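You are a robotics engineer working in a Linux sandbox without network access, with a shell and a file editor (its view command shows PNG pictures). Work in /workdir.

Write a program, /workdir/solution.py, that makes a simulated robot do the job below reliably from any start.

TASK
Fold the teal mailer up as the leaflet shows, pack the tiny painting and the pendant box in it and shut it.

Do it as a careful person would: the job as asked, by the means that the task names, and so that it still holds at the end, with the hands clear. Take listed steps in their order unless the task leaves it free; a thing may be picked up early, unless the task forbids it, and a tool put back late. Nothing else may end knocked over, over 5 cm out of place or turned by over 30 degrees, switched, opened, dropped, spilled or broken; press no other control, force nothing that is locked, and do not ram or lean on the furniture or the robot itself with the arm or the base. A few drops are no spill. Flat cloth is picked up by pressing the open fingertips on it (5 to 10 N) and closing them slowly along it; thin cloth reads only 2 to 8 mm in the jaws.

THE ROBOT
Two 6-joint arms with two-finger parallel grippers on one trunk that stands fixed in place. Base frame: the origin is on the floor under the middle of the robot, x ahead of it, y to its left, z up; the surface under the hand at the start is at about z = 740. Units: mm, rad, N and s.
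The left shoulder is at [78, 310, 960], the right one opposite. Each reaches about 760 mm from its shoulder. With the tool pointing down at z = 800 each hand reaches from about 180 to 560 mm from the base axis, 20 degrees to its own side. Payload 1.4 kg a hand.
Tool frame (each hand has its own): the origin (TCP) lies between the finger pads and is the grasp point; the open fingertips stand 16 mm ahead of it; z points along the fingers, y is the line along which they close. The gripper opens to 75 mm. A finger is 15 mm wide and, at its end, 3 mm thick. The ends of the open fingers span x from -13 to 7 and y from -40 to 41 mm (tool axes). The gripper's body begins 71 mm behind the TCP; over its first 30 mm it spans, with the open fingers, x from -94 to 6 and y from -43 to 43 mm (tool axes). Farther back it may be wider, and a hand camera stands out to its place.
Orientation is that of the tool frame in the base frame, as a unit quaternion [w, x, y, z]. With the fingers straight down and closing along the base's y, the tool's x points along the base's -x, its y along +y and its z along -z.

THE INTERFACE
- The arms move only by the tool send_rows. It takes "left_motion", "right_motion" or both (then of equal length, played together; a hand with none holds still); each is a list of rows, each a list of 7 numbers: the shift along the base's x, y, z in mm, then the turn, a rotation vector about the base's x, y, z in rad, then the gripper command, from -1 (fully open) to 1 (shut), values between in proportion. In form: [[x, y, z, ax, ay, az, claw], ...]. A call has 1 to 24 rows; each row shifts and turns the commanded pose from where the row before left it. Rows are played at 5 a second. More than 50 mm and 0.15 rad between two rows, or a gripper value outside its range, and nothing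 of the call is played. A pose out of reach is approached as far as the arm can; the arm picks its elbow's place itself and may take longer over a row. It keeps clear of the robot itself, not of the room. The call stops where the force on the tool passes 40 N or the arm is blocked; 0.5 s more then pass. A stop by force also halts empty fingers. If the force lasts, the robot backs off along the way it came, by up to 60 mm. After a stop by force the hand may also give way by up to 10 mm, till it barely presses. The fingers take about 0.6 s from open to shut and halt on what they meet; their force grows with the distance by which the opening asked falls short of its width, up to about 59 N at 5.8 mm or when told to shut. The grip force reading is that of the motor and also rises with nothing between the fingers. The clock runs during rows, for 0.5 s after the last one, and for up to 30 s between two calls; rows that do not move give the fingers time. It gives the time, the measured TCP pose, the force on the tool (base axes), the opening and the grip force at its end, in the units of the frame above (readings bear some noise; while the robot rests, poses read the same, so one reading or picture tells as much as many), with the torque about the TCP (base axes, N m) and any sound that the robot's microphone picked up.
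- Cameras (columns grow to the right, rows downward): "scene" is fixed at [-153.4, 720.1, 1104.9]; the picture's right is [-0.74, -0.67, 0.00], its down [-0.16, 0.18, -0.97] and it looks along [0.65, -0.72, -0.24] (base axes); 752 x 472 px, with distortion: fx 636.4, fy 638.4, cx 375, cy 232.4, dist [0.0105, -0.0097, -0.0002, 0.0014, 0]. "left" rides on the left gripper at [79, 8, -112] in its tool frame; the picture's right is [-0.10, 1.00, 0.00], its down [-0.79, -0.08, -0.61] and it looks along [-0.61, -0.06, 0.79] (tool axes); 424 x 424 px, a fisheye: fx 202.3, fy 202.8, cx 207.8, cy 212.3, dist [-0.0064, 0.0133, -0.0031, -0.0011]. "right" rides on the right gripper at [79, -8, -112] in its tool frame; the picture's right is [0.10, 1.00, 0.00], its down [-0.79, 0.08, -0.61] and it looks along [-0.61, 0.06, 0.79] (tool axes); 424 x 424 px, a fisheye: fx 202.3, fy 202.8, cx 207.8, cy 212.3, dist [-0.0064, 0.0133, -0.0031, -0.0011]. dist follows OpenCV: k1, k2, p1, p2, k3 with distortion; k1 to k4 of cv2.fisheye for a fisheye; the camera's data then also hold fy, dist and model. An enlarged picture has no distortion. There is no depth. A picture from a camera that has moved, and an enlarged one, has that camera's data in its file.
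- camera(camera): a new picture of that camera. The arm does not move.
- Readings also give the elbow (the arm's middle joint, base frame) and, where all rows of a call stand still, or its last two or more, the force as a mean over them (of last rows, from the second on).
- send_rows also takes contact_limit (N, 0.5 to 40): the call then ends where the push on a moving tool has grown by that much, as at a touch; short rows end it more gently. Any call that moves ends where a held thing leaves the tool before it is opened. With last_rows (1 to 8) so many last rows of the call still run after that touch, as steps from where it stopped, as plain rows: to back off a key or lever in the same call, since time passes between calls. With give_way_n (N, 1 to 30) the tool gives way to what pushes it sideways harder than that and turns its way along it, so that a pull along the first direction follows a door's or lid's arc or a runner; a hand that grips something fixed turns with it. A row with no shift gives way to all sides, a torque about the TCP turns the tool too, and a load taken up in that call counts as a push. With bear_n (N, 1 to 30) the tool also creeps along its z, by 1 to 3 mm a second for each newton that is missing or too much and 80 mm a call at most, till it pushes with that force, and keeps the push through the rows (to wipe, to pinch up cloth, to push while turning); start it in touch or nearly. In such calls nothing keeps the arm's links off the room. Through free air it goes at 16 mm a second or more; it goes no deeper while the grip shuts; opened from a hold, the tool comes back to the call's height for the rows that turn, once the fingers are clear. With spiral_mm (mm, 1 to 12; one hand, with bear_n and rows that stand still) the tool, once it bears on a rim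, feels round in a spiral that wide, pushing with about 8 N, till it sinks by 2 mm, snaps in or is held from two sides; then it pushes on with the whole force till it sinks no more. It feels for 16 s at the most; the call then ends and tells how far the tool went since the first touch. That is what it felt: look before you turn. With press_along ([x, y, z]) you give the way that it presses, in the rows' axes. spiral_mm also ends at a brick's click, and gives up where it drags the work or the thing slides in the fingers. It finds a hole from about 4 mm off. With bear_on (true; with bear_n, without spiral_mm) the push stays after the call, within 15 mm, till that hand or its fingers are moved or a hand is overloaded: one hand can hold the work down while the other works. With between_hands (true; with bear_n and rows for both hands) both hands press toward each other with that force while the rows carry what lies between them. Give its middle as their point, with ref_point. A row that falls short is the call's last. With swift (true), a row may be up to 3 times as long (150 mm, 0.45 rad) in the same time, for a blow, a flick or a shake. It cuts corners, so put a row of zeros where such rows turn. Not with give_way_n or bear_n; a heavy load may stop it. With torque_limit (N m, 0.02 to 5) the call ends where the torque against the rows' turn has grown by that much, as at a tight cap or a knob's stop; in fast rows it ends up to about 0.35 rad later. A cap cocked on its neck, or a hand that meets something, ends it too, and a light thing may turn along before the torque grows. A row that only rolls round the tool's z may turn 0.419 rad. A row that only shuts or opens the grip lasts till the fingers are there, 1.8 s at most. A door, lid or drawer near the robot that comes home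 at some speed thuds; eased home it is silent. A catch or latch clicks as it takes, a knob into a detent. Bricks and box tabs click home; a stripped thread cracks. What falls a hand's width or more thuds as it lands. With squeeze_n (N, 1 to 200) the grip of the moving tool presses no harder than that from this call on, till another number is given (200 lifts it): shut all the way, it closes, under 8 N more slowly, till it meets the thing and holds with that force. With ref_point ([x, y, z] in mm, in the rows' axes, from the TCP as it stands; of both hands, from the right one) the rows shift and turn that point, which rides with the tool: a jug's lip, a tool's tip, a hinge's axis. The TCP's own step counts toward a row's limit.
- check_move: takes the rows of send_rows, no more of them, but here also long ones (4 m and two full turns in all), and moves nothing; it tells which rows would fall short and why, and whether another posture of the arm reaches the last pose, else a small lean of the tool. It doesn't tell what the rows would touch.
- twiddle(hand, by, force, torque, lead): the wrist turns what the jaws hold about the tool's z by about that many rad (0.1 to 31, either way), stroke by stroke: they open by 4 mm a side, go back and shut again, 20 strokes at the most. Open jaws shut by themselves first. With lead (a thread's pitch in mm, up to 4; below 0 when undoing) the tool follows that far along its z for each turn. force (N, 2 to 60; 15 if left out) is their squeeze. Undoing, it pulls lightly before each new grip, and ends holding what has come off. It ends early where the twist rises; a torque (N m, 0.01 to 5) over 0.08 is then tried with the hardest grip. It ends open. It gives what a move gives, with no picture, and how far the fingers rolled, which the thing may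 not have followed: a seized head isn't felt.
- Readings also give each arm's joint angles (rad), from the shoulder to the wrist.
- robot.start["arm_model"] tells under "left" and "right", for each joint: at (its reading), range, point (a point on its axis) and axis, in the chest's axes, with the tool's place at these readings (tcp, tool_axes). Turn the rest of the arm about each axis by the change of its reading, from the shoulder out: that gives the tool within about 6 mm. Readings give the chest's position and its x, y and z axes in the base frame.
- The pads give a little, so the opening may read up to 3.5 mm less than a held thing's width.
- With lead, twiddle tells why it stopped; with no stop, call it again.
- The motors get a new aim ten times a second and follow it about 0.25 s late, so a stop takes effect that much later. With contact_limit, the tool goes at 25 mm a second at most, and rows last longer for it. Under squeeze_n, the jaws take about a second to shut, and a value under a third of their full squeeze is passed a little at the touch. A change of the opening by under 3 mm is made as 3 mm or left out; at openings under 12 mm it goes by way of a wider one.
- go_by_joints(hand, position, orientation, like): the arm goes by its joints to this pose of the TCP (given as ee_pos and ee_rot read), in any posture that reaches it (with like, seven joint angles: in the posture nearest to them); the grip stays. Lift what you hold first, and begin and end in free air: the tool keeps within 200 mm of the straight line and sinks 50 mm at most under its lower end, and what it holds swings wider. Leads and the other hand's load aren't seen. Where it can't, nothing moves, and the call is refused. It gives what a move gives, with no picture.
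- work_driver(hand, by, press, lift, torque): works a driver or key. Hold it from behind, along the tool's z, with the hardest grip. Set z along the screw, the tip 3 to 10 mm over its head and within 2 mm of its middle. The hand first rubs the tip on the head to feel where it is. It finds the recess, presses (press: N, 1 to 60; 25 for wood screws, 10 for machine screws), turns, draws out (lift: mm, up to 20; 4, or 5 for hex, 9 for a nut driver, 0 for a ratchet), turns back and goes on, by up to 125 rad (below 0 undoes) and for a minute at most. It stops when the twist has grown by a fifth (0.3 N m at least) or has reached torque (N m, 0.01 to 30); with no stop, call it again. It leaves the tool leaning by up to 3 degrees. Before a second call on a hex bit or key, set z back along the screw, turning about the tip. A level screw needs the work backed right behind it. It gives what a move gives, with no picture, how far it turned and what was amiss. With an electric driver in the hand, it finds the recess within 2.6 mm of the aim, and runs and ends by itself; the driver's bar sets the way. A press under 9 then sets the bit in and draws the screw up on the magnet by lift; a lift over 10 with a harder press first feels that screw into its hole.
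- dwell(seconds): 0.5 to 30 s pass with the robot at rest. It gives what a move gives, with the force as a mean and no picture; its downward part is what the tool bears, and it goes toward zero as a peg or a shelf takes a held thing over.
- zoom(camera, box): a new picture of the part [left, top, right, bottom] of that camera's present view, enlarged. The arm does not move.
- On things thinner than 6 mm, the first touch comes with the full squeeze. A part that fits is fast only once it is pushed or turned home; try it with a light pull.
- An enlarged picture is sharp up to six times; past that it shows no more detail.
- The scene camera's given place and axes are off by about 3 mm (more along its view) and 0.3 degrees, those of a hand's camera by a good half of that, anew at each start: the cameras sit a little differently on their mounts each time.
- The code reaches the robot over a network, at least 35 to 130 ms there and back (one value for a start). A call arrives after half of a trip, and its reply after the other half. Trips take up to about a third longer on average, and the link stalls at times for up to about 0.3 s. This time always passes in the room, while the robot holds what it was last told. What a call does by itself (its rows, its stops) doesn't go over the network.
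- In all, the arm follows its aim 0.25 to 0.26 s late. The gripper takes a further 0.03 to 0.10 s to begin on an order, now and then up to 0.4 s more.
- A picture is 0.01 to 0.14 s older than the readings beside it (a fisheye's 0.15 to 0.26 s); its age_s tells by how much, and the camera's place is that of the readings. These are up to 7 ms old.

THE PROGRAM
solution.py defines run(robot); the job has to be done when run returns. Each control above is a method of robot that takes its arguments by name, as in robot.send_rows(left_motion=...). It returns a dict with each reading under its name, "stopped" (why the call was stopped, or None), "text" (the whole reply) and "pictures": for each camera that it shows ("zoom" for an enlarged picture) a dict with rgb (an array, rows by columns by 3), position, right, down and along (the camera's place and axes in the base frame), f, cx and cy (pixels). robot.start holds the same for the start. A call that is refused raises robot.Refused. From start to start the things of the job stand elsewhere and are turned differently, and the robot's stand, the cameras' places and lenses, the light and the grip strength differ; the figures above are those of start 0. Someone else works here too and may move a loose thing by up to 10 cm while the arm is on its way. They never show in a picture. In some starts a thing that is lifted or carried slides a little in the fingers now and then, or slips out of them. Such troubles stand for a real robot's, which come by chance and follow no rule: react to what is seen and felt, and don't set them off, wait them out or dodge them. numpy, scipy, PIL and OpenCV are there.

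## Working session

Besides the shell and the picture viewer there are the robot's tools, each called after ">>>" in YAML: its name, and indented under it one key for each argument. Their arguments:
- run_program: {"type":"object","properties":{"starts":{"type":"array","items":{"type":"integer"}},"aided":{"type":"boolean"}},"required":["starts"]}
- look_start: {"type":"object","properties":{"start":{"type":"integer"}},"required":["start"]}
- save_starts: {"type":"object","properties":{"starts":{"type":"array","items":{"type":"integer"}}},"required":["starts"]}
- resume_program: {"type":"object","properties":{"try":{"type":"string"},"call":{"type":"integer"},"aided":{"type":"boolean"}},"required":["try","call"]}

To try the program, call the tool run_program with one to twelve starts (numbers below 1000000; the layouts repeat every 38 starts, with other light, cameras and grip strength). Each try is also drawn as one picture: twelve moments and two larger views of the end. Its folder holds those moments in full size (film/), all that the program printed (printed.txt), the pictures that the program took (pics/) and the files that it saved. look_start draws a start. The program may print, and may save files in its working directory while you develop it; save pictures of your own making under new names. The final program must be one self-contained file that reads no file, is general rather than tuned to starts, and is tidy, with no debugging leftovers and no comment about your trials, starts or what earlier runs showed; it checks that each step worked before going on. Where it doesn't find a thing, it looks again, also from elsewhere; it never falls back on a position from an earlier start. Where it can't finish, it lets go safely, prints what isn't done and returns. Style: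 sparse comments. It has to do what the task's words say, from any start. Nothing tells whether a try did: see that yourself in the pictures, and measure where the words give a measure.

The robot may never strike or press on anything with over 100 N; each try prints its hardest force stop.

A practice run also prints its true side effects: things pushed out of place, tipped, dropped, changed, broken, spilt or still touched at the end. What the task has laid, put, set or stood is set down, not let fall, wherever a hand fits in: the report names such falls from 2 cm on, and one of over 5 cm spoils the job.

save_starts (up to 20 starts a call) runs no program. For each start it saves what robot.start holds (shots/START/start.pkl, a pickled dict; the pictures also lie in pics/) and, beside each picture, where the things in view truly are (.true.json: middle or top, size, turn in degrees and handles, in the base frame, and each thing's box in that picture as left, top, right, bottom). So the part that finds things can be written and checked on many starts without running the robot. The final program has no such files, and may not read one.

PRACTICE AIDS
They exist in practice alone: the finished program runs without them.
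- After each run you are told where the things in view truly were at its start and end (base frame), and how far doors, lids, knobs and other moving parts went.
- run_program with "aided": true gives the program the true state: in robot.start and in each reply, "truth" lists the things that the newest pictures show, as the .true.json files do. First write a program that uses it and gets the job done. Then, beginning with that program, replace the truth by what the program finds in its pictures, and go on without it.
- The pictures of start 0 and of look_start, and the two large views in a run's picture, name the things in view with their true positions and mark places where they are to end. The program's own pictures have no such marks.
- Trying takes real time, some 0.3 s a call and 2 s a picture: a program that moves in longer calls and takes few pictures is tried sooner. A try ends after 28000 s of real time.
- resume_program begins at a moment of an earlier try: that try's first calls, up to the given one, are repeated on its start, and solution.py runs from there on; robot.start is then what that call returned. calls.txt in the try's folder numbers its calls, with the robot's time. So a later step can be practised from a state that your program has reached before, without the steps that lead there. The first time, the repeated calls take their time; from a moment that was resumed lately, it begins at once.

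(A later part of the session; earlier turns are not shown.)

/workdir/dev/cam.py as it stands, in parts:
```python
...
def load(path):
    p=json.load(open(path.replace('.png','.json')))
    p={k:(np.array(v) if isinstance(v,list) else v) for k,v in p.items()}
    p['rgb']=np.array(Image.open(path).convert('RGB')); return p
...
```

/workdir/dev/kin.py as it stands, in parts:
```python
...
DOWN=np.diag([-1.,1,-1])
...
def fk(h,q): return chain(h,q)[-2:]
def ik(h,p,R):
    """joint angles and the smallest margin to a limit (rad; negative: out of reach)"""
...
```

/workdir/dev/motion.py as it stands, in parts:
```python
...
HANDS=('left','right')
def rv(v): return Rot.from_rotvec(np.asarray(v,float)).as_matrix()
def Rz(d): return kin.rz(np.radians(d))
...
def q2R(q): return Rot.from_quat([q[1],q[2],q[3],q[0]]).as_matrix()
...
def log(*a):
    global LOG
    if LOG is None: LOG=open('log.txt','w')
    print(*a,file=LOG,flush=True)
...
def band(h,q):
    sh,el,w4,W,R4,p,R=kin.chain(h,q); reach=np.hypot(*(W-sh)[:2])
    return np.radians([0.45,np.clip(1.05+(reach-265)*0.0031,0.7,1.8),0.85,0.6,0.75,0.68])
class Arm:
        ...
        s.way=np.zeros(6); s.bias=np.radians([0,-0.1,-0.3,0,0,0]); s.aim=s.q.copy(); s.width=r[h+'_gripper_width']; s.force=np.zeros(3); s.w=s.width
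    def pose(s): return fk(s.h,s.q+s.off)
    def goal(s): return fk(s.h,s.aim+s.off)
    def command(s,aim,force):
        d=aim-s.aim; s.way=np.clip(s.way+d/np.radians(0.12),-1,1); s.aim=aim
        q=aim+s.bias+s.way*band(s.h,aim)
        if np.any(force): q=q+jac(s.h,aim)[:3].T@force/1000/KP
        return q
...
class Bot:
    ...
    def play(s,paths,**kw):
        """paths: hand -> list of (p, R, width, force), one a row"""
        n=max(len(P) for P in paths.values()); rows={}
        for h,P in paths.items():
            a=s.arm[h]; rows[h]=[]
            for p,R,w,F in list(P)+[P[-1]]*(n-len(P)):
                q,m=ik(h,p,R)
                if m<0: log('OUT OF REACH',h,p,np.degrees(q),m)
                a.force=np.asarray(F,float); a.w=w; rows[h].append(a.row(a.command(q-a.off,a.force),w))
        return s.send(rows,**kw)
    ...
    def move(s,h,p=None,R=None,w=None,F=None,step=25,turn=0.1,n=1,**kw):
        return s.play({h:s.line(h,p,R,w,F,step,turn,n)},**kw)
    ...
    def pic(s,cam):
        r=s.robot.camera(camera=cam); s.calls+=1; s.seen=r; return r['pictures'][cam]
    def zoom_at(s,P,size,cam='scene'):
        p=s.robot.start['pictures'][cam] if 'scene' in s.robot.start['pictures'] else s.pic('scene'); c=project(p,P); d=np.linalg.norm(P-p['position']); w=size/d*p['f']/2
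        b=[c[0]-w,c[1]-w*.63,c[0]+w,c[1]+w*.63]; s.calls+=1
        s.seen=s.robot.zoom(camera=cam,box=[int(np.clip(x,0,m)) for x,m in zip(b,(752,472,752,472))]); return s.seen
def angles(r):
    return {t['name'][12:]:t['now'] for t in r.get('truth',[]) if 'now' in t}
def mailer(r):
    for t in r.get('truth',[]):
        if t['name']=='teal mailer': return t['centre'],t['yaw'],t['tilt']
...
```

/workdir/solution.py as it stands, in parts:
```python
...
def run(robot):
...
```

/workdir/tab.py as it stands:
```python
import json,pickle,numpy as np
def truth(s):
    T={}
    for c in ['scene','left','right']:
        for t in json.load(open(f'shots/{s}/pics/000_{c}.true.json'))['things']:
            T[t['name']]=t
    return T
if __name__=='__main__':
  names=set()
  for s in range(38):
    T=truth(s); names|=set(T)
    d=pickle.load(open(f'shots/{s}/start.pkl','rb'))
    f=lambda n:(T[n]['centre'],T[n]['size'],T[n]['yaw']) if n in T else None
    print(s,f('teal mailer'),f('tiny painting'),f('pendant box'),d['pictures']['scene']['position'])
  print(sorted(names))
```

View /workdir/runs/015_start5/film/09_103s.png

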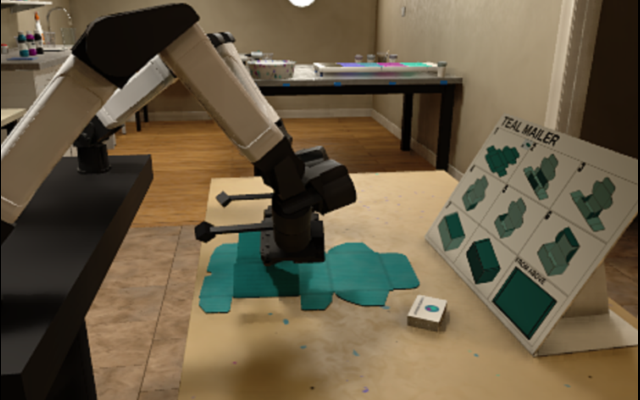

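```bash
cd /workdir && cat > dev/harness.py <<'EOF'
"""record every call; on resume replay the recorded ones so that the program's state is rebuilt"""
import pickle, json, os, traceback, numpy as np
def read(folder):
    out=[]
    with open(os.path.join(folder,'rec.pkl'),'rb') as f:
        while True:
            try: out.append(pickle.load(f))
            except Exception: return out
class End(BaseException): pass
class Rec:
    def __init__(s,robot,old=None,upto=0,path='rec.pkl'):
        s._r=robot; s._old=old; s._upto=upto; s.n=0; s._f=open(path,'wb') if path else None
        s.start=old[0][2] if old else robot.start; s.Refused=getattr(robot,'Refused',RuntimeError); s._warned=False
        s.last=s.start; s._dump(('start',{},s.start))
    def _dump(s,e):
        if s._f: pickle.dump(e,s._f); s._f.flush()
    def __getattr__(s,name):
        def call(**kw):
            s.n+=1
            if s.n<=s._upto:
                nm,k0,r=s._old[s.n]
                if nm!=name: raise RuntimeError('replay differs at %d: %s vs %s'%(s.n,nm,name))
                same=set(k0)==set(kw) and all(np.shape(k0[k])==np.shape(kw[k]) and (k0[k]==kw[k] if isinstance(kw[k],str) else np.allclose(k0[k],kw[k],atol=0.05)) for k in kw)
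                if not same and not s._warned: s._warned=True; print('replay args differ from call',s.n)
            elif s._r is None: raise End()
            else: r=getattr(s._r,name)(**kw)
            s._dump((name,kw,r)); s.last=r; return r
        return call
def wrap(run):
    def go(robot):
        old,upto=None,0
        if robot.start['time']>0.01:
            c=json.load(open('/workdir/dev/resume.json')); old=read('/workdir/runs/'+c['try']); upto=c['call']
        try: run(Rec(robot,old,upto))
        except Exception: print(traceback.format_exc()[-900:])
    return go
def offline(run,name,upto=None):
    old=read('/workdir/runs/'+name)
    try: run(Rec(None,old,upto or len(old)-1,None))
    except End: pass
EOF
cat > res.sh <<'EOF'
#!/bin/bash
echo "{\"try\":\"$1\",\"call\":$2}" > /workdir/dev/resume.json
EOF
chmod +x res.sh
cat > dev/box.py <<'EOF'
import numpy as np
from scipy.spatial.transform import Rotation as Rot
def arc(c,r,a0,a1,n): return [(c[0]+r*np.cos(a),c[1]+r*np.sin(a)) for a in np.radians(np.linspace(a0,a1,n))]
def sym(P): return P+[(-u,v) for u,v in P[::-1]]
# name: parent, point on the hinge, outward direction, outline
PANELS={'base':(None,(0,0),(0,0),sym([(88.3,-54),(88.3,54)])),
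 'front':('base',(0,-54),(0,-1),sym([(85,-113),(85,-54)])),
 'back':('base',(0,54),(0,1),sym([(85,54),(85,113)])),
 'lid':('back',(0,113),(0,1),sym([(77.5,113),(77.5,217.5)])),
 'tuck':('lid',(0,217.5),(0,1),sym([(72.5,217.5)]+arc((50.5,248.3),22,0,90,4)))}
for s,n in((1,'R'),(-1,'L')):
    m=lambda P:[(s*u,v) for u,v in P]
    ear=[(85,57.3),(131.7,57.3),(134.7,60.5),(134.7,95.2),(110,109.3),(85,111)]
    PANELS['fear'+n]=('front',(s*85,0),(s,0),m([(u,-v) for u,v in ear]))
    PANELS['bear'+n]=('back',(s*85,0),(s,0),m(ear))
    PANELS['outer'+n]=('base',(s*88.3,0),(s,0),m([(88.3,-55),(147.3,-55),(147.3,55),(88.3,55)]))
    PANELS['top'+n]=('outer'+n,(s*147.3,0),(s,0),m([(147.3,-51.5),(154,-51.5),(154,51.5),(147.3,51.5)]))
    PANELS['inner'+n]=('top'+n,(s*154,0),(s,0),m([(154,-51.5),(211,-48),(211,48),(154,51.5)]))
    PANELS['wing'+n]=('lid',(s*77,0),(s,0),m([(77,114.5),(96.7,124.3),(108.3,135),(118.3,147.7),(126,160.7),(126,193.3),(77,210.7)]))
TRUE={'front wall':'front','back wall':'back','lid':'lid','tuck flap':'tuck'}
for w,n in(('right','R'),('left','L')):
    TRUE.update({w+' front ear':'fear'+n,w+' back ear':'bear'+n,w+' outer wall':'outer'+n,w+' wall top':'top'+n,w+' inner wall':'inner'+n,w+' lid wing':'wing'+n})
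def frames(A):
    T={}
    for n,(par,pt,d,_) in PANELS.items():
        if par is None: T[n]=(np.eye(3),np.zeros(3)); continue
        R=Rot.from_rotvec(np.radians(A.get(n,0))*np.array([d[1],-d[0],0.])).as_matrix(); o=np.array([*pt,1.5]); R0,t0=T[par]
        T[n]=(R0@R,R0@(o-R@o)+t0)
    return T
def spot(A,name,u,v,z=1.5):
    R,t=frames(A)[name]; return R@[u,v,z]+t
EOF
grep -h '"name"' -r shots/*/pics/*.true.json | head -0; python3 -c "
from tab import *
n=set()
for s in range(38): n|=set(truth(s))
print(sorted(n))"; cat runs/009_start3/solution.py | head -50
```

```text
['pendant box', 'teal mailer', 'teal mailer back wall', 'teal mailer front wall', 'teal mailer inside', 'teal mailer left back ear', 'teal mailer left front ear', 'teal mailer left inner wall', 'teal mailer left lid wing', 'teal mailer left outer wall', 'teal mailer left wall top', 'teal mailer lid', 'teal mailer right back ear', 'teal mailer right front ear', 'teal mailer right inner wall', 'teal mailer right lid wing', 'teal mailer right outer wall', 'teal mailer right wall top', 'teal mailer tuck flap', 'tiny painting']
import sys; sys.path.insert(0,'/workdir/dev')
from rb import *; import kin
def run(robot):
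    b=Bot(robot); rng=np.random.default_rng(1); log=[]
    c,yaw,_=mailer(robot.start)
    for h,s in(('right',-1),('left',1)):
        b.move('left' if s<0 else 'right',[300,-s*400,950],DOWN)
        n=0
        while n<14:
            p=np.array([rng.uniform(330,520),s*rng.uniform(-30,220),rng.uniform(800,900)])
            R=Rz(rng.uniform(-60,90)*-s)@Rx(rng.uniform(-40,40))@Ry(rng.uniform(-30,15))@DOWN
            if kin.ik(h,p,R)[1]<0.2 or (p+R@[79,8,-112])[0]<240: continue
            n+=1
            b.move(h,[p[0],p[1],900],R)
            b.move(h,p,R); log.append((h,'go',b.cmd[h],b.r))
            b.move(h,n=3); log.append((h,'wait',b.cmd[h],b.r))
            r=robot.camera(camera=h); log.append((h,'pic',b.cmd[h],b.r))
            for k in range(3):
                q=kin.ik(h,*b.cmd[h])[0]+rng.normal(0,0.03,6)
                b.move(h,*kin.fk(h,q),n=2); log.append((h,'small',b.cmd[h],b.r))
            b.move(h,[p[0],p[1],900],R)
    pickle.dump(log,open('log.pkl','wb'))
```

```bash
cd /workdir && cat > dev/lab.py <<'EOF'
from motion import *
import box
def pose(horn,az=0,tilt=0):
    a=np.radians(az); return rv(np.radians(tilt)*np.array([-np.sin(a),np.cos(a),0]))@Rz(horn)@DOWN
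def pol(a): a=np.radians(a); return np.array([np.cos(a),np.sin(a),0])
Z=np.array([0,0,1.])
class Lab:
    def __init__(s,robot):
        s.robot=robot; s.b=Bot(robot); s.A={}; s.tip={h:np.array([0,0,16.]) for h in HANDS}
        c,yaw,_=mailer(robot.start); s.place(c,yaw)
    def place(s,c,yaw): s.c=np.array([c[0],c[1],740.]); s.yaw=yaw; s.B=Rz(yaw)
    def W(s,p): return s.c+s.B@np.asarray(p,float)
    def wp(s,h,p,R,w=0,F=(0,0,0),side=0):
        """side: which finger's inner tip is placed at p (tool y sign), 0 the middle"""
        s.tip[h]=np.array([0,side*w/2,16.]); R=s.B@R
        return s.W(p)-R@s.tip[h],R,w,s.B@np.asarray(F,float)
    def go(s,h,p,R,w=0,F=(0,0,0),side=0,tag='',**kw):
        ok=s.b.move(h,*s.wp(h,p,R,w,F,side),**kw); s.show(h,tag); return ok
    def at(s,h):
        p,R=s.b.arm[h].pose(); return s.B.T@(p+R@s.tip[h]-s.c)
    def show(s,h,tag=''):
        a=s.b.arm[h]; p,R=a.pose(); g,Rg=a.goal()
        log(s.robot.n,tag,h[0],s.at(h),'err',s.B.T@(p+R@s.tip[h]-g-Rg@s.tip[h]),'F',s.B.T@np.array(s.b.r[h+'_wrist_force']),'w',a.width)
    def truth(s,r,tag='',follow=False):
        A={box.TRUE[k]:v for k,v in angles(r).items()}; s.A.update(A); m=mailer(r)
        log(s.robot.n,'   ',tag,m and (m[0],m[1],m[2]),' '.join('%s=%.0f'%(k,v) for k,v in sorted(A.items()) if abs(v)>1.5))
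        if follow and m: s.place(m[0],m[1])
        return A
    def look(s,tag='',p=(0,30,40),size=480,follow=False):
        return s.truth(s.b.zoom_at(s.W(p),size),tag,follow)
    def peek(s,h,tag='',follow=False):
        s.b.pic(h); return s.truth(s.b.seen,tag,follow)
def start5(robot):
    L=Lab(robot); b=L.b
    b.arm['right'].off=np.radians([0.53,-0.13,0.38,-0.44,1.56,-2.19]); b.arm['left'].off=np.radians([0.02,0.46,-0.53,1.17,1.21,-1.81])
    return L
EOF
cat > solution.py <<'EOF'
import sys; sys.path.insert(0,'/workdir/dev')
from lab import *; import harness
def main(robot):
    L=start5(robot); b=L.b
    for h,o,s,w,tilt in(('right','left',1,75,4),('left','right',-1,0,8)):
        az=0 if s>0 else 180
        L.go(h,(s*200,0,150),pose(90),w); 
        L.go(o,(-s*50,0,150),pose(90,az+180,45)); L.go(o,(-s*50,0,15),pose(90,az+180,45),n=8); L.go(o,(-s*50,0,5),pose(90,az+180,45),F=(0,0,-14),n=3)
        R=pose(90,az,tilt); side=-s if w else 0; lead=0 if w else 3
        for name,e,v,r in(('fear',134.7,-78,50),('bear',134.7,78,50),('wing',126,177,49),('inner',211,0,60)):
            e+=lead
            L.go(h,(s*(e+10),v,70),R,w,side=side)
            L.go(h,(s*(e+10),v,12),R,w,side=side,n=4)
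            L.go(h,(s*(e+9),v,0),R,w,(0,0,-1),side,n=4)
            L.go(h,(s*e,v,0),R,w,(-s*4,0,-1.5),side,n=4)
            b.play({h:[L.wp(h,(s*(e-r+r*np.cos(a)),v,r*np.sin(a)),R,w,(-s*3*np.cos(a),0,-3*np.sin(a)),side) for a in np.radians([6,16,28,36])]}); L.show(h)
            L.peek(h,name+' held')
            L.go(h,(s*(e+12),v,35),R,w,side=side,n=2)
            L.go(h,(s*(e+10),v,70),R,w,side=side)
            L.peek(h,name+' free')
        L.go(o,(-s*50,0,150),pose(90,az+180,45))
run=harness.wrap(main)
EOF
```

```text
(no output)
```

>>> run_program:
  starts: [5]
  aided: true

```text
start 5: the program ran to its end; ended at 98 s after 82 calls; force stops 0; side effects: none; picture: runs/016_start5/film.png
truly, at the start (base frame, mm): teal mailer middle [424.0, -20.0, 741.0], turned -95.0 degrees; tiny painting middle [520.0, 312.0, 748.0], turned -130.0 degrees; teal mailer inside top [428.0, -20.0, 743.0], turned -95.0 degrees; pendant box middle [666.0, -204.0, 749.0], turned -121.0 degrees; teal mailer right inner wall middle [408.0, -202.0, 741.0], turned to 0.0 degrees (shut 90.0, open 0.0); teal mailer right wall top middle [411.0, -170.0, 741.0], turned to 0.0 degrees (shut 90.0, open 0.0); teal mailer left inner wall middle [440.0, 162.0, 741.0], turned to 0.0 degrees (shut 90.0, open 0.0); teal mailer right front ear middle [333.0, -121.0, 741.0], turned to -0.0 degrees (shut 90.0, open 0.0); teal mailer right outer wall middle [414.0, -137.0, 741.0], turned to -0.0 degrees (shut 90.0, open 0.0); teal mailer left wall top middle [437.0, 130.0, 741.0], turned to 0.0 degrees (shut 90.0, open 0.0); teal mailer left front ear middle [352.0, 96.0, 741.0], turned to -0.0 degrees (shut 90.0, open 0.0)
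truly, at the end (base frame, mm): teal mailer middle [422.0, -20.0, 742.0], turned -95.0 degrees; tiny painting middle [520.0, 312.0, 748.0], turned -130.0 degrees; teal mailer inside top [426.0, -20.0, 743.0], turned -95.0 degrees; pendant box middle [666.0, -204.0, 749.0], turned -121.0 degrees; teal mailer left inner wall middle [439.0, 163.0, 742.0], turned to 0.0 degrees (shut 90.0, open 0.0); teal mailer left wall top middle [436.0, 130.0, 742.0], turned to -0.2 degrees (shut 90.0, open 0.0); teal mailer left outer wall middle [433.0, 98.0, 742.0], turned to 0.1 degrees (shut 90.0, open 0.0); teal mailer left back ear middle [514.0, 81.0, 742.0], turned to 1.3 degrees (shut 90.0, open 0.0); teal mailer left front ear middle [350.0, 96.0, 742.0], turned to 0.1 degrees (shut 90.0, open 0.0); teal mailer right outer wall middle [411.0, -137.0, 742.0], turned to 0.1 degrees (shut 90.0, open 0.0); teal mailer right back ear middle [494.0, -135.0, 744.0], turned to 7.1 degrees (shut 90.0, open 0.0); teal mailer right wall top middle [408.0, -170.0, 742.0], turned to -0.1 degrees (shut 90.0, open 0.0); teal mailer back wall middle [505.0, -27.0, 742.0], turned to -0.0 degrees (shut 90.0, open 0.0); teal mailer right front ear middle [330.0, -120.0, 745.0], turned to 9.0 degrees (shut 90.0, open 0.0); teal mailer front wall middle [339.0, -12.0, 742.0], turned to 0.0 degrees (shut 90.0, open 0.0); teal mailer right inner wall middle [405.0, -202.0, 742.0], turned to -0.0 degrees (shut 90.0, open 0.0)
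truly, parts that move: teal mailer right inner wall turns from 90 (shut) to 0 (open) degrees: 0 at the start, 0 to 7.7 on the way, -0 at the end; teal mailer right wall top turns from 90 (shut) to 0 (open) degrees: 0 at the start, -0.2 to 8.3 on the way, -0.1 at the end; teal mailer left inner wall turns from 90 (shut) to 0 (open) degrees: 0 at the start, 0 to 7.8 on the way, 0 at the end; teal mailer right front ear turns from 90 (shut) to 0 (open) degrees: -0 at the start, -0 to 30.9 on the way, 9 at the end; teal mailer right outer wall turns from 90 (shut) to 0 (open) degrees: -0 at the start, -0 to 7.8 on the way, 0.1 at the end; teal mailer left wall top turns from 90 (shut) to 0 (open) degrees: 0 at the start, -0.2 to 8.3 on the way, -0.2 at the end; teal mailer left front ear turns from 90 (shut) to 0 (open) degrees: -0 at the start, -0 to 0.1 on the way, 0.1 at the end; teal mailer right back ear turns from 90 (shut) to 0 (open) degrees: 0 at the start, 0 to 26 on the way, 7.1 at the end
```

```bash
cd /workdir && cut -c1-150 runs/016_start5/log.txt | awk 'NR>4' | grep -v "70\.[0-9]\]\|69\.[0-9]\]\|68\.[0-9]\]"
```

```text
6  r [144.3 -82.5  10.2] err [-0.4 -4.5 -1.8] F [-0.6 -0.5  1. ] w 75.1
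7  r [143.5 -81.2  -1.3] err [-0.2 -3.2 -1.3] F [0.6 1.2 4.7] w 75.1
8  r [132.4 -78.5  -0.4] err [-2.3 -0.5 -0.4] F [ 4.7 -2.2  1.2] w 75.1
9  r [125.7 -78.1  26.6] err [ 0.6 -0.1 -2.8] F [ 2.3  0.3 -0.5] w 75.1
10     fear held ([424.0, -20.0, 741.0], -95.0, 0) fearR=18
11  r [144.4 -76.7  34.8] err [-2.3  1.3 -0.2] F [-1.   1.4 -1. ] w 75.1
12  r [136.6 -73.6  73.9] err [-8.1  4.4  3.9] F [ 0.3 -0.2 -0.7] w 75.1
13     fear free ([424.0, -20.0, 741.0], -95.0, 0) fearR=9
15  r [146.1  76.8   9.4] err [ 1.4 -1.2 -2.6] F [-0.1 -0.2  0.1] w 75.1
16  r [144.5  76.1  -1. ] err [ 0.8 -1.9 -1. ] F [ 1.  -2.7  4.4] w 75.1
17  r [132.   75.9  -1. ] err [-2.7 -2.1 -1. ] F [ 6.2 -3.5  2.8] w 75.1
18  r [127.6  76.8  22.3] err [ 2.5 -1.2 -7. ] F [ 3.7 -1.1 -0.8] w 75.1
19     bear held ([424.0, -20.0, 741.0], -95.0, 0) bearR=26
20  r [148.8  79.1  36.1] err [2.1 1.1 1.1] F [-2.   4.5 -0.2] w 75.1
21  r [142.1  84.2  74.1] err [-2.6  6.2  4.1] F [ 0.8  0.4 -1. ] w 75.1
22     bear free ([424.0, -20.0, 741.0], -95.0, 0) bearR=7
OUT OF REACH right [ 541.9 -134.8  828.6] [15.9 78.3 13.8 86.5 86.3 21. ] -0.18757700064971572
OUT OF REACH right [ 566.8 -134.8  828.6] [15.3 78.8 13.8 86.  86.2 20.3] -0.4227291735501035
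OUT OF REACH right [ 591.6 -134.8  828.6] [14.6 79.3 13.8 85.6 86.2 19.7] -0.6589622127327004
23  r [155.8 121.3  56.5] err [-1.9  5.2 -1.2] F [-0.2  0.5 -0.2] w 75.1
OUT OF REACH right [ 544.7 -147.   804.9] [14.6 80.8 13.8 84.1 86.2 19.7] -0.13964145217954524
OUT OF REACH right [ 560.3 -142.9  793.4] [14.6 82.3 13.8 82.6 86.2 19.7] -0.28291371741721266
OUT OF REACH right [ 576.  -138.8  782. ] [14.6 83.6 13.8 81.2 86.2 19.7] -0.429537725081608
24  r [155.4 122.8   6.5] err [ 0.   0.2 -0.4] F [ 0.8 -3.5  1. ] w 75.1
OUT OF REACH right [ 549.8 -145.4  763.8] [14.6 85.3 13.8 79.6 86.2 19.7] -0.14307860654796173
OUT OF REACH right [ 563.8 -141.5  762. ] [14.7 85.6 13.8 79.3 86.2 19.7] -0.286319496567437
OUT OF REACH right [ 577.7 -137.6  760.3] [14.7 85.9 13.8 79.  86.2 19.7] -0.4297102048216652
OUT OF REACH right [ 591.7 -133.8  758.6] [14.7 86.2 13.8 78.7 86.2 19.8] -0.5732394996679443
25  r [154.  122.7  -1.5] err [-0.3 -0.4  2.3] F [ 1.5 -2.8  3.2] w 75.1
OUT OF REACH right [ 550.4 -142.4  755.7] [14.9 86.2 13.8 78.7 86.2 20. ] -0.15073565447853865
OUT OF REACH right [ 564.5 -136.5  756.7] [15.1 86.2 13.8 78.7 86.2 20.2] -0.3015583119884741
OUT OF REACH right [ 578.5 -130.7  757.6] [15.3 86.2 13.8 78.7 86.2 20.4] -0.4524612045776996
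OUT OF REACH right [ 592.5 -124.8  758.6] [15.5 86.2 13.8 78.7 86.3 20.6] -0.6034382454760078
26  r [148.6 121.9  -1. ] err [1.5 1.3 3. ] F [ 3.9 -0.5  5. ] w 75.1
OUT OF REACH right [ 592.5 -124.5  763.7] [15.5 85.7 13.8 79.2 86.3 20.6] -0.6079987317949156
OUT OF REACH right [ 592.7 -122.9  772.1] [15.7 84.8 13.8 80.  86.3 20.7] -0.6205279248583122
OUT OF REACH right [ 593.  -119.1  781.6] [16.  83.9 13.8 80.9 86.3 21.1] -0.6431364717527833
OUT OF REACH right [ 593.3 -115.5  787.4] [16.4 83.4 13.8 81.4 86.3 21.4] -0.6623006885977145
27  r [122.4 123.3  31.2] err [-18.2   7.6  10. ] F [-0.9  1.9 -0.7] w 75.1
28     wing held ([424.0, -20.0, 741.0], -95.0, 0) bearR=7
OUT OF REACH right [ 550.6 -134.9  784.3] [15.7 83.1 13.8 81.7 86.3 20.7] -0.19841493336243388
OUT OF REACH right [ 571.  -135.8  789. ] [15.  82.9 13.8 82.  86.2 20.1] -0.39762240238694974
OUT OF REACH right [ 591.5 -136.7  793.6] [14.4 82.7 13.8 82.2 86.2 19.5] -0.5975425593462398
29  r [154.5 126.6  42.6] err [-3.3  5.4 15.3] F [ 0.2 -0.3  0.6] w 75.1
OUT OF REACH right [ 553.3 -145.9  800.2] [14.5 81.4 13.8 83.5 86.2 19.5] -0.21744599825939986
OUT OF REACH right [ 572.4 -140.3  814.4] [14.6 80.3 13.8 84.6 86.2 19.6] -0.4371866708743596
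OUT OF REACH right [ 591.6 -134.8  828.6] [14.6 79.3 13.8 85.6 86.2 19.7] -0.6589622127327004
30  r [155.  116.8  59. ] err [-2.7  0.8  1.2] F [-0.3 -0.6 -1.6] w 75.1
31     wing free ([424.0, -20.0, 741.0], -95.0, 0) bearR=7
33  r [221.5  -5.   10. ] err [ 0.5 -5.  -2. ] F [-0.2 -0.5  0.3] w 75.1
34  r [218.7  -3.   -1.2] err [-1.3 -3.  -1.2] F [ 0.3 -1.5  5.3] w 74.9
35  r [209.3  -2.5  -1.4] err [-1.7 -2.5 -1.4] F [ 4.9 -2.7  2. ] w 75.1
36  r [204.7  -2.1  32.4] err [ 5.2 -2.1 -2.9] F [ 3.6  0.1 -0.8] w 75.1
37     inner held ([424.0, -20.0, 741.0], -95.0, 0) bearR=7 fearR=9 innerR=8 outerR=8 topR=8
38  r [223.6   0.9  34.4] err [ 0.6  0.9 -0.6] F [ 0.2  3.  -0.3] w 75.1
39  r [216.2   8.6  72.8] err [-4.8  8.6  2.8] F [ 0.2  0.8 -0.1] w 75.1
40     inner free ([424.0, -20.0, 741.0], -95.0, 0) bearR=7 fearR=9
41  l [-47.4   5.7 156. ] err [2.6 5.7 6. ] F [-0.1  0.5  0.1] w 0.0
42  l [-199.1    0.1  148.7] err [ 0.9  0.1 -1.3] F [ 0.1 -3.2 -1.5] w 0.0
43  r [ 53.1   0.9 148.1] err [ 3.1  0.9 -1.9] F [-0.4  2.3  0.2] w 0.0
44  r [51.  -4.6 10.4] err [ 1.  -4.6 -4.6] F [0.4 0.4 0.5] w 0.0
45  r [53.5 -4.6 -1.5] err [ 3.5 -4.6 -6.5] F [ 4.1 -1.  17.1] w 0.0
47  l [-146.8  -81.3   11.1] err [ 0.9 -3.3 -0.9] F [-0.5  0.3  0.4] w 0.0
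48  l [-146.6  -80.9   -1.1] err [ 0.1 -2.9 -1.1] F [-1.3  0.3  5.5] w 0.0
49  l [-137.3  -78.8   -0.7] err [ 0.4 -0.8 -0.7] F [-5.7 -1.4  3. ] w 0.0
50  l [-117.8  -72.6   29.5] err [10.4  5.4  0.1] F [ 0.1 -0.3 -1.1] w 0.0
51     fear held ([423.0, -18.0, 741.0], -95.0, 0) bearR=7 fearR=9
52  l [-148.5  -78.9   35.4] err [ 1.2 -0.9  0.4] F [ 0.7  3.  -0.6] w 0.0
53  l [-142.6  -72.9   74.1] err [5.1 5.1 4.1] F [-0.8  0.3 -1.7] w 0.0
54     fear free ([423.0, -18.0, 741.0], -95.0, 0) bearR=7 fearR=9
55  l [-145.2   83.3   67.3] err [ 2.5  5.3 -2.7] F [-0.7 -4.4  0.8] w 0.0
56  l [-147.6   74.8    9.1] err [ 0.1 -3.2 -2.9] F [0.7 0.8 0.3] w 0.0
57  l [-147.1   74.2   -1.9] err [-0.4 -3.8 -1.9] F [ 0.2 -5.1  4.2] w 0.0
58  l [-136.9   74.1   -1.6] err [ 0.8 -3.9 -1.6] F [-5.1 -2.3  3.4] w 0.0
59  l [-111.    80.5   28.5] err [17.2  2.5 -0.9] F [-0.3 -0.5  1.3] w 0.0
60     bear held ([424.0, -18.0, 741.0], -95.0, 0) bearR=7 fearR=9
61  l [-148.4   77.9   34.6] err [ 1.3 -0.1 -0.4] F [ 1.   4.5 -1.2] w 0.0
63     bear free ([424.0, -18.0, 741.0], -95.0, 0) bearR=7 fearR=9
OUT OF REACH left [539.2 118.2 825.8] [17.2 78.8 13.8 85.7 82.2 12.3] -0.2148279190583537
OUT OF REACH left [563.7 113.9 825.8] [16.9 79.3 13.8 85.3 82.2 12. ] -0.45746451723135917
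OUT OF REACH left [588.2 109.6 825.8] [16.6 79.7 13.8 84.9 82.2 11.7] -0.700584608796952
OUT OF REACH left [612.6 105.3 825.8] [16.3 80.1 13.8 84.5 82.2 11.5] -0.9441308818954576
64  l [-154.2   88.1   54. ] err [3.1 2.3 0.1] F [-0.3  0.6  0.2] w 0.0
OUT OF REACH left [541.2 126.2 801.3] [16.3 81.4 13.8 83.3 82.2 11.5] -0.17020061969285508
OUT OF REACH left [559.1 121.  793. ] [16.3 82.5 13.8 82.1 82.2 11.5] -0.34269895557160224
OUT OF REACH left [576.9 115.7 784.6] [16.3 83.6 13.8 81.  82.2 11.5] -0.5172856589352466
OUT OF REACH left [594.8 110.5 776.2] [16.3 84.6 13.8 80.  82.2 11.5] -0.6937739549005676
OUT OF REACH left [612.6 105.3 767.8] [16.3 85.6 13.8 79.1 82.2 11.5] -0.8719969978567303
65  l [-152.9   94.5    7.5] err [3.2 2.7 2.2] F [0.5 0.1 1.2] w 0.0
OUT OF REACH left [550.  123.4 759.8] [16.4 85.9 13.8 78.8 82.2 11.5] -0.21621718006398852
OUT OF REACH left [570.9 117.  758.5] [16.4 86.2 13.8 78.5 82.2 11.5] -0.43259255614117026
OUT OF REACH left [591.7 110.6 757.2] [16.4 86.5 13.8 78.2 82.2 11.5] -0.6491084745588285
OUT OF REACH left [612.5 104.3 755.8] [16.4 86.7 13.8 77.9 82.2 11.5] -0.8657498050493632
66  l [-152.4   96.8   -1.1] err [2.7 4.5 3.9] F [-0.2  2.4  6.6] w 0.0
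OUT OF REACH left [550.2 120.4 752.1] [16.7 86.7 13.8 77.9 82.2 11.8] -0.22053304693626616
OUT OF REACH left [570.7 112.  753.4] [16.9 86.7 13.8 77.9 82.2 12. ] -0.4411770332181186
OUT OF REACH left [591.2 103.7 754.6] [17.1 86.7 13.8 77.8 82.2 12.2] -0.6619197760043892
OUT OF REACH left [611.8  95.3 755.8] [17.2 86.7 13.8 77.8 82.2 12.4] -0.8827508092054518
67  l [-137.3   95.5   -0.6] err [10.4  4.6  4.4] F [-1.5 -1.9  1.4] w 0.0
OUT OF REACH left [611.7  95.  761. ] [17.3 86.2 13.8 78.3 82.2 12.4] -0.8864154654615323
OUT OF REACH left [611.3  89.6 778.8] [17.8 84.6 13.8 79.9 82.2 12.9] -0.9116803470413845
OUT OF REACH left [610.9  86.  784.6] [18.1 84.  13.8 80.4 82.2 13.2] -0.9249267155243501
68  l [-125.3   90.1   19.7] err [15.1  2.7  0.5] F [ 0.   3.2 -0.6] w 0.0
69     wing held ([424.0, -18.0, 741.0], -95.0, 0) bearR=7 fearR=9
OUT OF REACH left [545.8 112.7 779. ] [17.5 83.9 13.8 80.6 82.2 12.7] -0.222036161551614
OUT OF REACH left [568.2 110.9 782.9] [17.  83.7 13.8 80.9 82.2 12.2] -0.44449589858371724
OUT OF REACH left [590.5 109.1 786.9] [16.6 83.5 13.8 81.1 82.2 11.7] -0.6673320669597047
OUT OF REACH left [612.8 107.3 790.8] [16.2 83.4 13.8 81.3 82.2 11.3] -0.8905042093757948
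70  l [-154.1   99.    43.9] err [ 4.   8.8 19.2] F [ 0.4  0.  -0.6] w 0.0
OUT OF REACH left [549.  125.2 791.9] [16.2 82.5 13.8 82.2 82.2 11.3] -0.2342454816835698
OUT OF REACH left [570.2 118.6 803.2] [16.3 81.6 13.8 83.  82.2 11.4] -0.46978216254608357
OUT OF REACH left [591.4 111.9 814.5] [16.3 80.9 13.8 83.8 82.2 11.4] -0.7064546350290015
OUT OF REACH left [612.6 105.3 825.8] [16.3 80.1 13.8 84.5 82.2 11.5] -0.9441308818954576
71  l [-153.6   89.    61.7] err [3.7 3.2 7.8] F [-0.6 -0.6 -1.1] w 0.0
72     wing free ([424.0, -18.0, 741.0], -95.0, 0) bearR=7 fearR=9
73  l [-222.7   -0.    74.2] err [ 1.3 -0.   4.2] F [-0.6  3.5 -0.3] w 0.0
74  l [-223.3   -4.1   10.4] err [ 0.7 -4.1 -1.6] F [ 0.8 -0.3  1.4] w 0.0
75  l [-221.9   -2.3   -2.2] err [ 1.1 -2.3 -2.2] F [-1.9  0.   6.6] w 0.0
76  l [-214.6   -1.8   -1.5] err [-0.6 -1.8 -1.5] F [-5.8 -3.6  4.8] w 0.0
77  l [-210.3   -1.1   32. ] err [-7.8 -1.1 -3.2] F [-4.4 -0.3 -0.8] w 0.0
78     inner held ([424.0, -18.0, 741.0], -95.0, 0) bearR=7 fearR=9 innerL=8 outerL=7 topL=8
79  l [-227.1    0.    35. ] err [-1.1  0.  -0. ] F [-0.3  3.5 -0.7] w 0.0
80  l [-223.8    5.7   73.9] err [0.2 5.7 3.9] F [ 0.1 -0.4 -1.3] w 0.0
81     inner free ([424.0, -18.0, 741.0], -95.0, 0) bearR=7 fearR=9
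82  r [ 47.8   8.  155.1] err [-2.2  8.   5.1] F [ 0.5 -0.2 -0.6] w 0.0
```

```bash
cd /workdir
python3 - <<'EOF'
import re
s=open('/workdir/dev/motion.py').read()
s=s.replace("if m<0: log('OUT OF REACH',h,p,np.degrees(q),m)","if m<0.01: raise RuntimeError('out of reach %s %s %s %.2f'%(h,p,np.degrees(q),m))\n                a.margin=min(getattr(a,'margin',9),m)")
s=s.replace("def pose(s): return fk(s.h,s.q+s.off)","def offset(s): return s.off+np.radians([-0.23,0,0,0,0,0])*s.way\n    def pose(s): return fk(s.h,s.q+s.offset())")
s=s.replace("q=aim+s.bias+s.way*band(s.h,aim)","q=aim+s.bias+s.way*(band(s.h,aim)+np.radians([0.23,0,0,0,0,0]))")
open('/workdir/dev/motion.py','w').write(s)
EOF
cat > dev/draw.py <<'EOF'
"""debug renderer and clearance check: panels from hinge angles, grippers from poses (box frame)"""
import numpy as np, cv2, box
from scipy.spatial import ConvexHull
def hand_parts(w):
    P=[]
    for s in(1,-1):
        P.append([(x,s*(w/2+y),z) for x,y,z in[(6,0,16),(6,3,16),(-6,0,16),(-6,3,16),(6,0,-8),(6,7,-8),(-30,0,-8),(-30,7,-8),(6,0,-60),(6,24,-60),(-94,0,-58),(-94,20,-58)]])
    P.append([(x,y,z) for x in(6,-94) for y in(-43,43) for z in(-71,-88)])
    P.append([(-44+30*np.cos(a),30*np.sin(a),z) for a in np.arange(8)*np.pi/4 for z in(-88,-200)])
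    P.append([(79+x,y,-112+z) for x in(-14,14) for y in(-20,20) for z in(-14,14)])
    P.append([(x,y,-112+z) for x in(-14,70) for y in(-5,5) for z in(-5,5)])
    return [np.array(p,float) for p in P]
def solids(A,hands):
    out=[]; T=box.frames(A)
    for n,(_,_,_,poly) in box.PANELS.items():
        R,t=T[n]; out.append((n,np.array([(u,v,z) for u,v in poly for z in(0,3)])@R.T+t))
    for h,(p,R,w) in hands.items():
        out+=[(h+str(i),P@R.T+p) for i,P in enumerate(hand_parts(w))]
    return out
def view(S,az,el,centre=(0,20,60),scale=1.3,size=(520,400)):
    a,e=np.radians([az,el]); f=-np.array([np.cos(a)*np.cos(e),np.sin(a)*np.cos(e),np.sin(e)]); r=np.array([-np.sin(a),np.cos(a),0]); d=np.cross(f,r)
    M=np.stack([r,d,f]); im=np.full((size[1],size[0],3),235,np.uint8); zb=np.full(im.shape[:2],1e9); ids=np.zeros(im.shape[:2],int); yy,xx=np.indices(zb.shape)
    for k,(n,P) in enumerate(S):
        Q=(P-centre)@M.T*scale+[size[0]/2,size[1]/2,0]; H=ConvexHull(Q)
        col=np.array((90,90,220) if n[:5]=='right' else (220,120,70) if n[:4]=='left' else (150,200,60) if 'ear' in n else (170,170,30))
        for tri,eq in zip(H.simplices,H.equations):
            if eq[2]>-1e-3: continue
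            m=np.zeros(zb.shape,np.uint8); cv2.fillConvexPoly(m,np.round(Q[tri,:2]).astype(np.int32),1); z=np.clip(-(eq[0]*xx+eq[1]*yy+eq[3])/eq[2],Q[tri,2].min(),Q[tri,2].max())
            m=(m>0)&(z<zb); zb[m]=z[m]; im[m]=col*(0.55+0.45*abs(eq[:3]@[.3,.5,.81])); ids[m]=k+1
    im[1:][ids[1:]!=ids[:-1]]=0; im[:,1:][ids[:,1:]!=ids[:,:-1]]=0
    return im
def sheet(frames,out,views=((-60,30),(0,0),(-90,0)),**kw):
    rows=[]
    for tag,A,hands in frames:
        S=solids(A,hands); row=np.hstack([view(S,*v,**kw) for v in views]); cv2.putText(row,str(tag),(4,16),0,.5,(0,0,0)); rows.append(row)
    cv2.imwrite(out,np.vstack(rows))
EOF
python3 - <<'EOF'
s=open('/workdir/dev/lab.py').read()
s=s.replace("        if follow and m: s.place(m[0],m[1])\n","""        if follow and m: s.place(m[0],m[1])
        c,B=(np.array([*m[0][:2],740.]),Rz(m[1])) if m else (s.c,s.B)
        s.snaps.append(('%d %s'%(s.robot.n,tag),dict(s.A),{h:(B.T@(a.pose()[0]-c),B.T@a.pose()[1],a.width) for h,a in s.b.arm.items()})); pickle.dump(s.snaps,open('snaps.pkl','wb'))
""").replace("s.A={};","s.A={}; s.snaps=[];")
open('/workdir/dev/lab.py','w').write(s)
EOF
cat > snap.py <<'EOF'
import sys,pickle; sys.path.insert(0,'/workdir/dev'); import draw
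S=pickle.load(open(f'runs/{sys.argv[1]}/snaps.pkl','rb')); want=sys.argv[2:]
draw.sheet([s for s in S if s[0].split()[0] in want],'v/a.png',size=(480,330),scale=1.25)
EOF
cat > dry.py <<'EOF'
"""run solution.main on an ideal robot: reach check only"""
import sys,os,pickle,numpy as np; sys.path.insert(0,'/workdir/dev'); sys.path.insert(0,'/workdir')
import json, kin, motion; from motion import rv,q2R; from tab import truth
class Dry:
    Refused=RuntimeError
    def __init__(s,n):
        s.start=pickle.load(open(f'/workdir/shots/{n}/start.pkl','rb')); s.start['truth']=list(truth(n).values()); s.r=dict(s.start); s.n=0; s.t=0
        s.p={h:(np.array(s.r[h+'_ee_pos']),q2R(s.r[h+'_ee_rot'])) for h in kin.SIDE}
    def send_rows(s,**kw):
        s.n+=1; s.r=dict(s.r)
        for h in kin.SIDE:
            for row in kw.get(h+'_motion',[]):
                p,R=s.p[h]; s.p[h]=(p+row[:3],rv(row[3:6])@R); s.r[h+'_gripper_width']=(1-row[6])*37.5
            s.r[h+'_joint angles']=np.insert(kin.ik(h,*s.p[h])[0],2,0)
        s.t+=.5+.2*max(len(kw.get(h+'_motion',[])) for h in kin.SIDE); return s.r
    def camera(s,**kw): s.n+=1; return s.r
    zoom=dwell=camera
if __name__=='__main__':
    d=Dry(int(sys.argv[1])); os.makedirs('/tmp/dry',exist_ok=True); import solution; os.chdir('/tmp/dry'); solution.main(d); print('ok',d.n,'calls',d.t,'s')
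EOF
cat > dev/steps.py <<'EOF'
from lab import *
OTHER={'left':'right','right':'left'}
def hold(L,h,p,R,w=0,F=14):
    L.go(h,(p[0],p[1],110),R,w); L.go(h,(p[0],p[1],18),R,w,n=5); L.go(h,(p[0],p[1],5),R,w,F=(0,0,-F),n=3,tag='hold')
def unhold(L,h,z=110):
    p=L.at(h); R=L.B.T@L.b.arm[h].goal()[1]; L.go(h,(p[0],p[1],z),R,L.b.arm[h].w)
def flick(L,h,edge,az,r,R,upto=55):
    """friction lift of a flat panel's edge"""
    n=pol(az); e=np.array([*edge,0.]); side=np.sign(R[:,1]@n); w=75
    L.go(h,e+10*n+60*Z,R,w,side=side); L.go(h,e+10*n+12*Z,R,w,side=side,n=4)
    L.go(h,e+9*n,R,w,-Z,side,n=4); L.go(h,e,R,w,-4*n-1.5*Z,side,n=4,tag='edge')
    P=[]
    for a in np.radians(np.arange(6,upto+1,8)):
        d=n*np.cos(a)+Z*np.sin(a); P.append(L.wp(h,e-r*n+r*d,R,w,-3*d,side))
    L.b.play({h:P}); L.show(h,'flick'); L.peek(h,'held')
    L.go(h,e+15*n+r*np.sin(a)*Z,R,w,side=side,n=2); L.peek(h,'free')
def back_wall(L):
    h='right'; b=L.b
    hold(L,'left',(-68,-40),pose(120,210,58))
    R=pose(90,0,4); R=pose(0,-90,30)@pose(0).T@R
    L.go(h,(136,172,120),R,75,side=-1)
    flick(L,h,(126,172),0,49,R)
    R=pose(60,-30,62)
    L.go(h,(150,165,50),R,0); L.go(h,(140,165,9),R,0,n=4); L.go(h,(108,165,8),R,0,n=4); L.go(h,(104,162,35),R,0,n=3); L.peek(h,'under wing')
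    L.go(h,(55,150,25),R,0,n=4); R=pose(80,-10,62); L.go(h,(45,105,18),R,0,n=4); L.look('under back')
    P=[]
    for a in np.arange(25,146,6):
        d=np.array([0,np.cos(np.radians(a)),np.sin(np.radians(a))]); n=np.array([0,d[2],-d[1]])
        P.append(L.wp(h,np.array([45,54,1.5])+48*d+8*n,pose(90,0,62),0))
    b.play({h:P}); L.show(h,'over'); L.look('over')
    b.play({h:P[:8:-2]}); L.go(h,(45,125,25),pose(80,-10,62),0); L.go(h,(170,125,25),pose(80,-10,62),0); L.look('back done')
    L.go(h,(200,60,120),pose(90,0,30),0)
EOF
cat > solution.py <<'EOF'
import sys; sys.path.insert(0,'/workdir/dev')
from steps import *; import harness
def main(robot):
    L=start5(robot); b=L.b
    back_wall(L)
run=harness.wrap(main)
EOF
python3 dry.py 5
```

```text
ok 27 calls 39.10000000000001 s
```

>>> run_program:
  starts: [5]
  aided: true

```text
start 5: the program ran to its end; ended at 42 s after 27 calls; force stops 0; side effects: post box is still touched; picture: runs/017_start5/film.png
truly, at the start (base frame, mm): teal mailer middle [424.0, -20.0, 741.0], turned -95.0 degrees; tiny painting middle [520.0, 312.0, 748.0], turned -130.0 degrees; teal mailer inside top [428.0, -20.0, 743.0], turned -95.0 degrees; pendant box middle [666.0, -204.0, 749.0], turned -121.0 degrees; teal mailer right inner wall middle [408.0, -202.0, 741.0], turned to 0.0 degrees (shut 90.0, open 0.0); teal mailer right wall top middle [411.0, -170.0, 741.0], turned to 0.0 degrees (shut 90.0, open 0.0); teal mailer left inner wall middle [440.0, 162.0, 741.0], turned to 0.0 degrees (shut 90.0, open 0.0); teal mailer right front ear middle [333.0, -121.0, 741.0], turned to -0.0 degrees (shut 90.0, open 0.0); teal mailer right outer wall middle [414.0, -137.0, 741.0], turned to -0.0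 degrees (shut 90.0, open 0.0); teal mailer left wall top middle [437.0, 130.0, 741.0], turned to 0.0 degrees (shut 90.0, open 0.0); teal mailer left front ear middle [352.0, 96.0, 741.0], turned to -0.0 degrees (shut 90.0, open 0.0)
truly, at the end (base frame, mm): teal mailer middle [428.0, -19.0, 741.0], turned -93.0 degrees; tiny painting middle [520.0, 312.0, 748.0], turned -130.0 degrees; teal mailer inside top [432.0, -19.0, 743.0], turned -93.0 degrees; pendant box middle [590.0, -196.0, 749.0], turned -126.0 degrees; teal mailer left front ear middle [351.0, 94.0, 742.0], turned to 0.0 degrees (shut 90.0, open 0.0); teal mailer left outer wall middle [434.0, 99.0, 742.0], turned to 0.0 degrees (shut 90.0, open 0.0); teal mailer front wall middle [344.0, -15.0, 742.0], turned to 0.0 degrees (shut 90.0, open 0.0); teal mailer left wall top middle [435.0, 132.0, 742.0], turned to -0.0 degrees (shut 90.0, open 0.0); teal mailer left inner wall middle [437.0, 164.0, 742.0], turned to -0.0 degrees (shut 90.0, open 0.0); teal mailer left back ear middle [515.0, 85.0, 742.0], turned to 0.0 degrees (shut 90.0, open 0.0); teal mailer right inner wall middle [418.0, -202.0, 742.0], turned to -0.0 degrees (shut 90.0, open 0.0); teal mailer back wall middle [511.0, -23.0, 742.0], turned to -0.0 degrees (shut 90.0, open 0.0); teal mailer right wall top middle [420.0, -170.0, 742.0], turned to 0.0 degrees (shut 90.0, open 0.0); teal mailer right back ear middle [504.0, -132.0, 742.0], turned to 0.0 degrees (shut 90.0, open 0.0); teal mailer right outer wall middle [421.0, -137.0, 742.0], turned to -0.0 degrees (shut 90.0, open 0.0); teal mailer right front ear middle [340.0, -123.0, 742.0], turned to 0.0 degrees (shut 90.0, open 0.0)
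truly, parts that move: teal mailer right inner wall turns from 90 (shut) to 0 (open) degrees: 0 at the start, 0 to 0 on the way, -0 at the end; teal mailer right wall top turns from 90 (shut) to 0 (open) degrees: 0 at the start, 0 to 0 on the way, 0 at the end; teal mailer left inner wall turns from 90 (shut) to 0 (open) degrees: 0 at the start, 0 to 0 on the way, -0 at the end; teal mailer right front ear turns from 90 (shut) to 0 (open) degrees: -0 at the start, -0 to -0 on the way, 0 at the end; teal mailer right outer wall turns from 90 (shut) to 0 (open) degrees: -0 at the start, -0 to -0 on the way, -0 at the end; teal mailer left wall top turns from 90 (shut) to 0 (open) degrees: 0 at the start, 0 to 0 on the way, -0 at the end; teal mailer left front ear turns from 90 (shut) to 0 (open) degrees: -0 at the start, -0 to -0 on the way, 0 at the end; teal mailer left outer wall turns from 90 (shut) to 0 (open) degrees: -0 at the start, -0 to -0 on the way, 0 at the end
```

```bash
cd /workdir && cat > last.sh <<'EOF'
#!/bin/bash
# last.sh [first call]: log of the newest run, without plain moves
d=$(ls -dt /workdir/runs/* | head -1); echo $d; cat $d/printed.txt | tail -12
awk -v n=${1:-0} '$1>=n || $1 !~ /^[0-9]+$/' $d/log.txt | grep -v '^[0-9]*  [lr] \[' | cut -c1-170
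EOF
chmod +x last.sh; ./last.sh
```

```text
/workdir/runs/017_start5
3 hold l [-70.7 -43.2  -1.4] err [-2.7 -3.2 -6.4] F [-4.2 -3.7 17.6] w 0.0
8 edge r [120.8 170.9   2.5] err [-5.2 -1.1  2.5] F [ 3.6 -3.2  3.2] w 75.1
9 flick r [ 93.7 166.5  34.7] err [-12.1  -5.5  -5. ] F [ 1.3 -3.8  0.9] w 75.1
10     held ([427.0, -19.0, 741.0], -93.0, 0) 
12     free ([427.0, -19.0, 741.0], -93.0, 0) 
17     under wing ([427.0, -19.0, 741.0], -93.0, 0) 
20     under back ([427.0, -19.0, 741.0], -93.0, 0) 
21 over r [45.2 18.4 36.1] err [ 0.2 -0.9  0.6] F [-0.7  1.3 -1.5] w 0.0
22     over ([427.0, -19.0, 741.0], -93.0, 0) 
26     back done ([428.0, -19.0, 741.0], -93.0, 0) 
```

```bash
cd /workdir && cat > dev/steps.py <<'EOF'
from lab import *
OTHER={'left':'right','right':'left'}
HAND={1:'right',-1:'left'}
def mir(s): return (lambda u,v,z=0: np.array([s*u,v,z],float)),(lambda horn,az=0,tilt=0: pose(horn,az,tilt) if s>0 else pose(180-horn,180-az,tilt))
def hold(L,h,p,R,w=0,F=14,z=110):
    L.go(h,(p[0],p[1],z),R,w); L.go(h,(p[0],p[1],18),R,w,n=5); L.go(h,(p[0],p[1],5),R,w,F=(0,0,-F),n=3,tag='hold')
def unhold(L,h,z=110):
    p=L.at(h); R=L.B.T@L.b.arm[h].goal()[1]; L.go(h,(p[0],p[1],z),R,L.b.arm[h].w)
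def flick(L,h,edge,n,r,R,upto=55):
    """friction lift of a flat panel's edge"""
    e=np.array(edge,float); side=np.sign(R[:,1]@n); w=75; e[2]=6*abs(R[2,0])
    L.go(h,e+10*n+60*Z,R,w,side=side); L.go(h,e+10*n+12*Z,R,w,side=side,n=4)
    L.go(h,e+9*n,R,w,-Z,side,n=4); L.go(h,e,R,w,-4*n-1.5*Z,side,n=4,tag='edge')
    P=[]
    for a in np.radians(np.arange(6,upto+1,8)):
        d=n*np.cos(a)+Z*np.sin(a); P.append(L.wp(h,e-r*n+r*d,R,w,-3*d,side))
    L.b.play({h:P}); L.show(h,'flick'); L.peek(h,'held')
    L.go(h,e+15*n+r*np.sin(a)*Z,R,w,side=side,n=2); L.peek(h,'free',True)
def back_wall(L,s):
    h,o=HAND[s],HAND[-s]; b=L.b; X,O=mir(s)
    hold(L,o,X(-30,165),O(135,225,50))
    R=pose(0,-90,30)@pose(0).T@O(90,0,4)
    L.go(h,X(136,172,120),R,75,side=-s)
    flick(L,h,X(126,172),X(1,0),49,R)
    unhold(L,o,60); hold(L,o,X(-68,-40),O(120,210,58),z=60)
    R=O(60,-30,62)
    L.go(h,X(150,165,50),R,0); L.go(h,X(140,165,9),R,0,n=4); L.go(h,X(108,165,8),R,0,n=4); L.go(h,X(104,162,35),R,0,n=3); L.peek(h,'under wing',True)
    L.go(h,X(55,150,25),R,0,n=4); R=O(80,-10,62); L.go(h,X(45,105,18),R,0,n=4); L.look('under back')
    P=[]
    for a in np.arange(25,146,6):
        d=np.array([0,np.cos(np.radians(a)),np.sin(np.radians(a))]); n=np.array([0,d[2],-d[1]])
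        P.append(L.wp(h,X(45,54,1.5)+48*d+8*n,O(90,0,62),0))
    b.play({h:P}); L.show(h,'over'); L.look('over')
    b.play({h:P[:5:-2]}); L.go(h,X(45,125,25),O(80,-10,62),0); L.go(h,X(170,125,25),O(80,-10,62),0); L.look('back done',follow=True)
    L.go(h,X(200,60,120),O(90,0,30),0)
EOF
cat > solution.py <<'EOF'
import sys; sys.path.insert(0,'/workdir/dev')
from steps import *; import harness
def main(robot):
    L=start5(robot); b=L.b
    back_wall(L,-1)
run=harness.wrap(main)
EOF
python3 dry.py 5
```

```text
ok 31 calls 46.300000000000004 s
```

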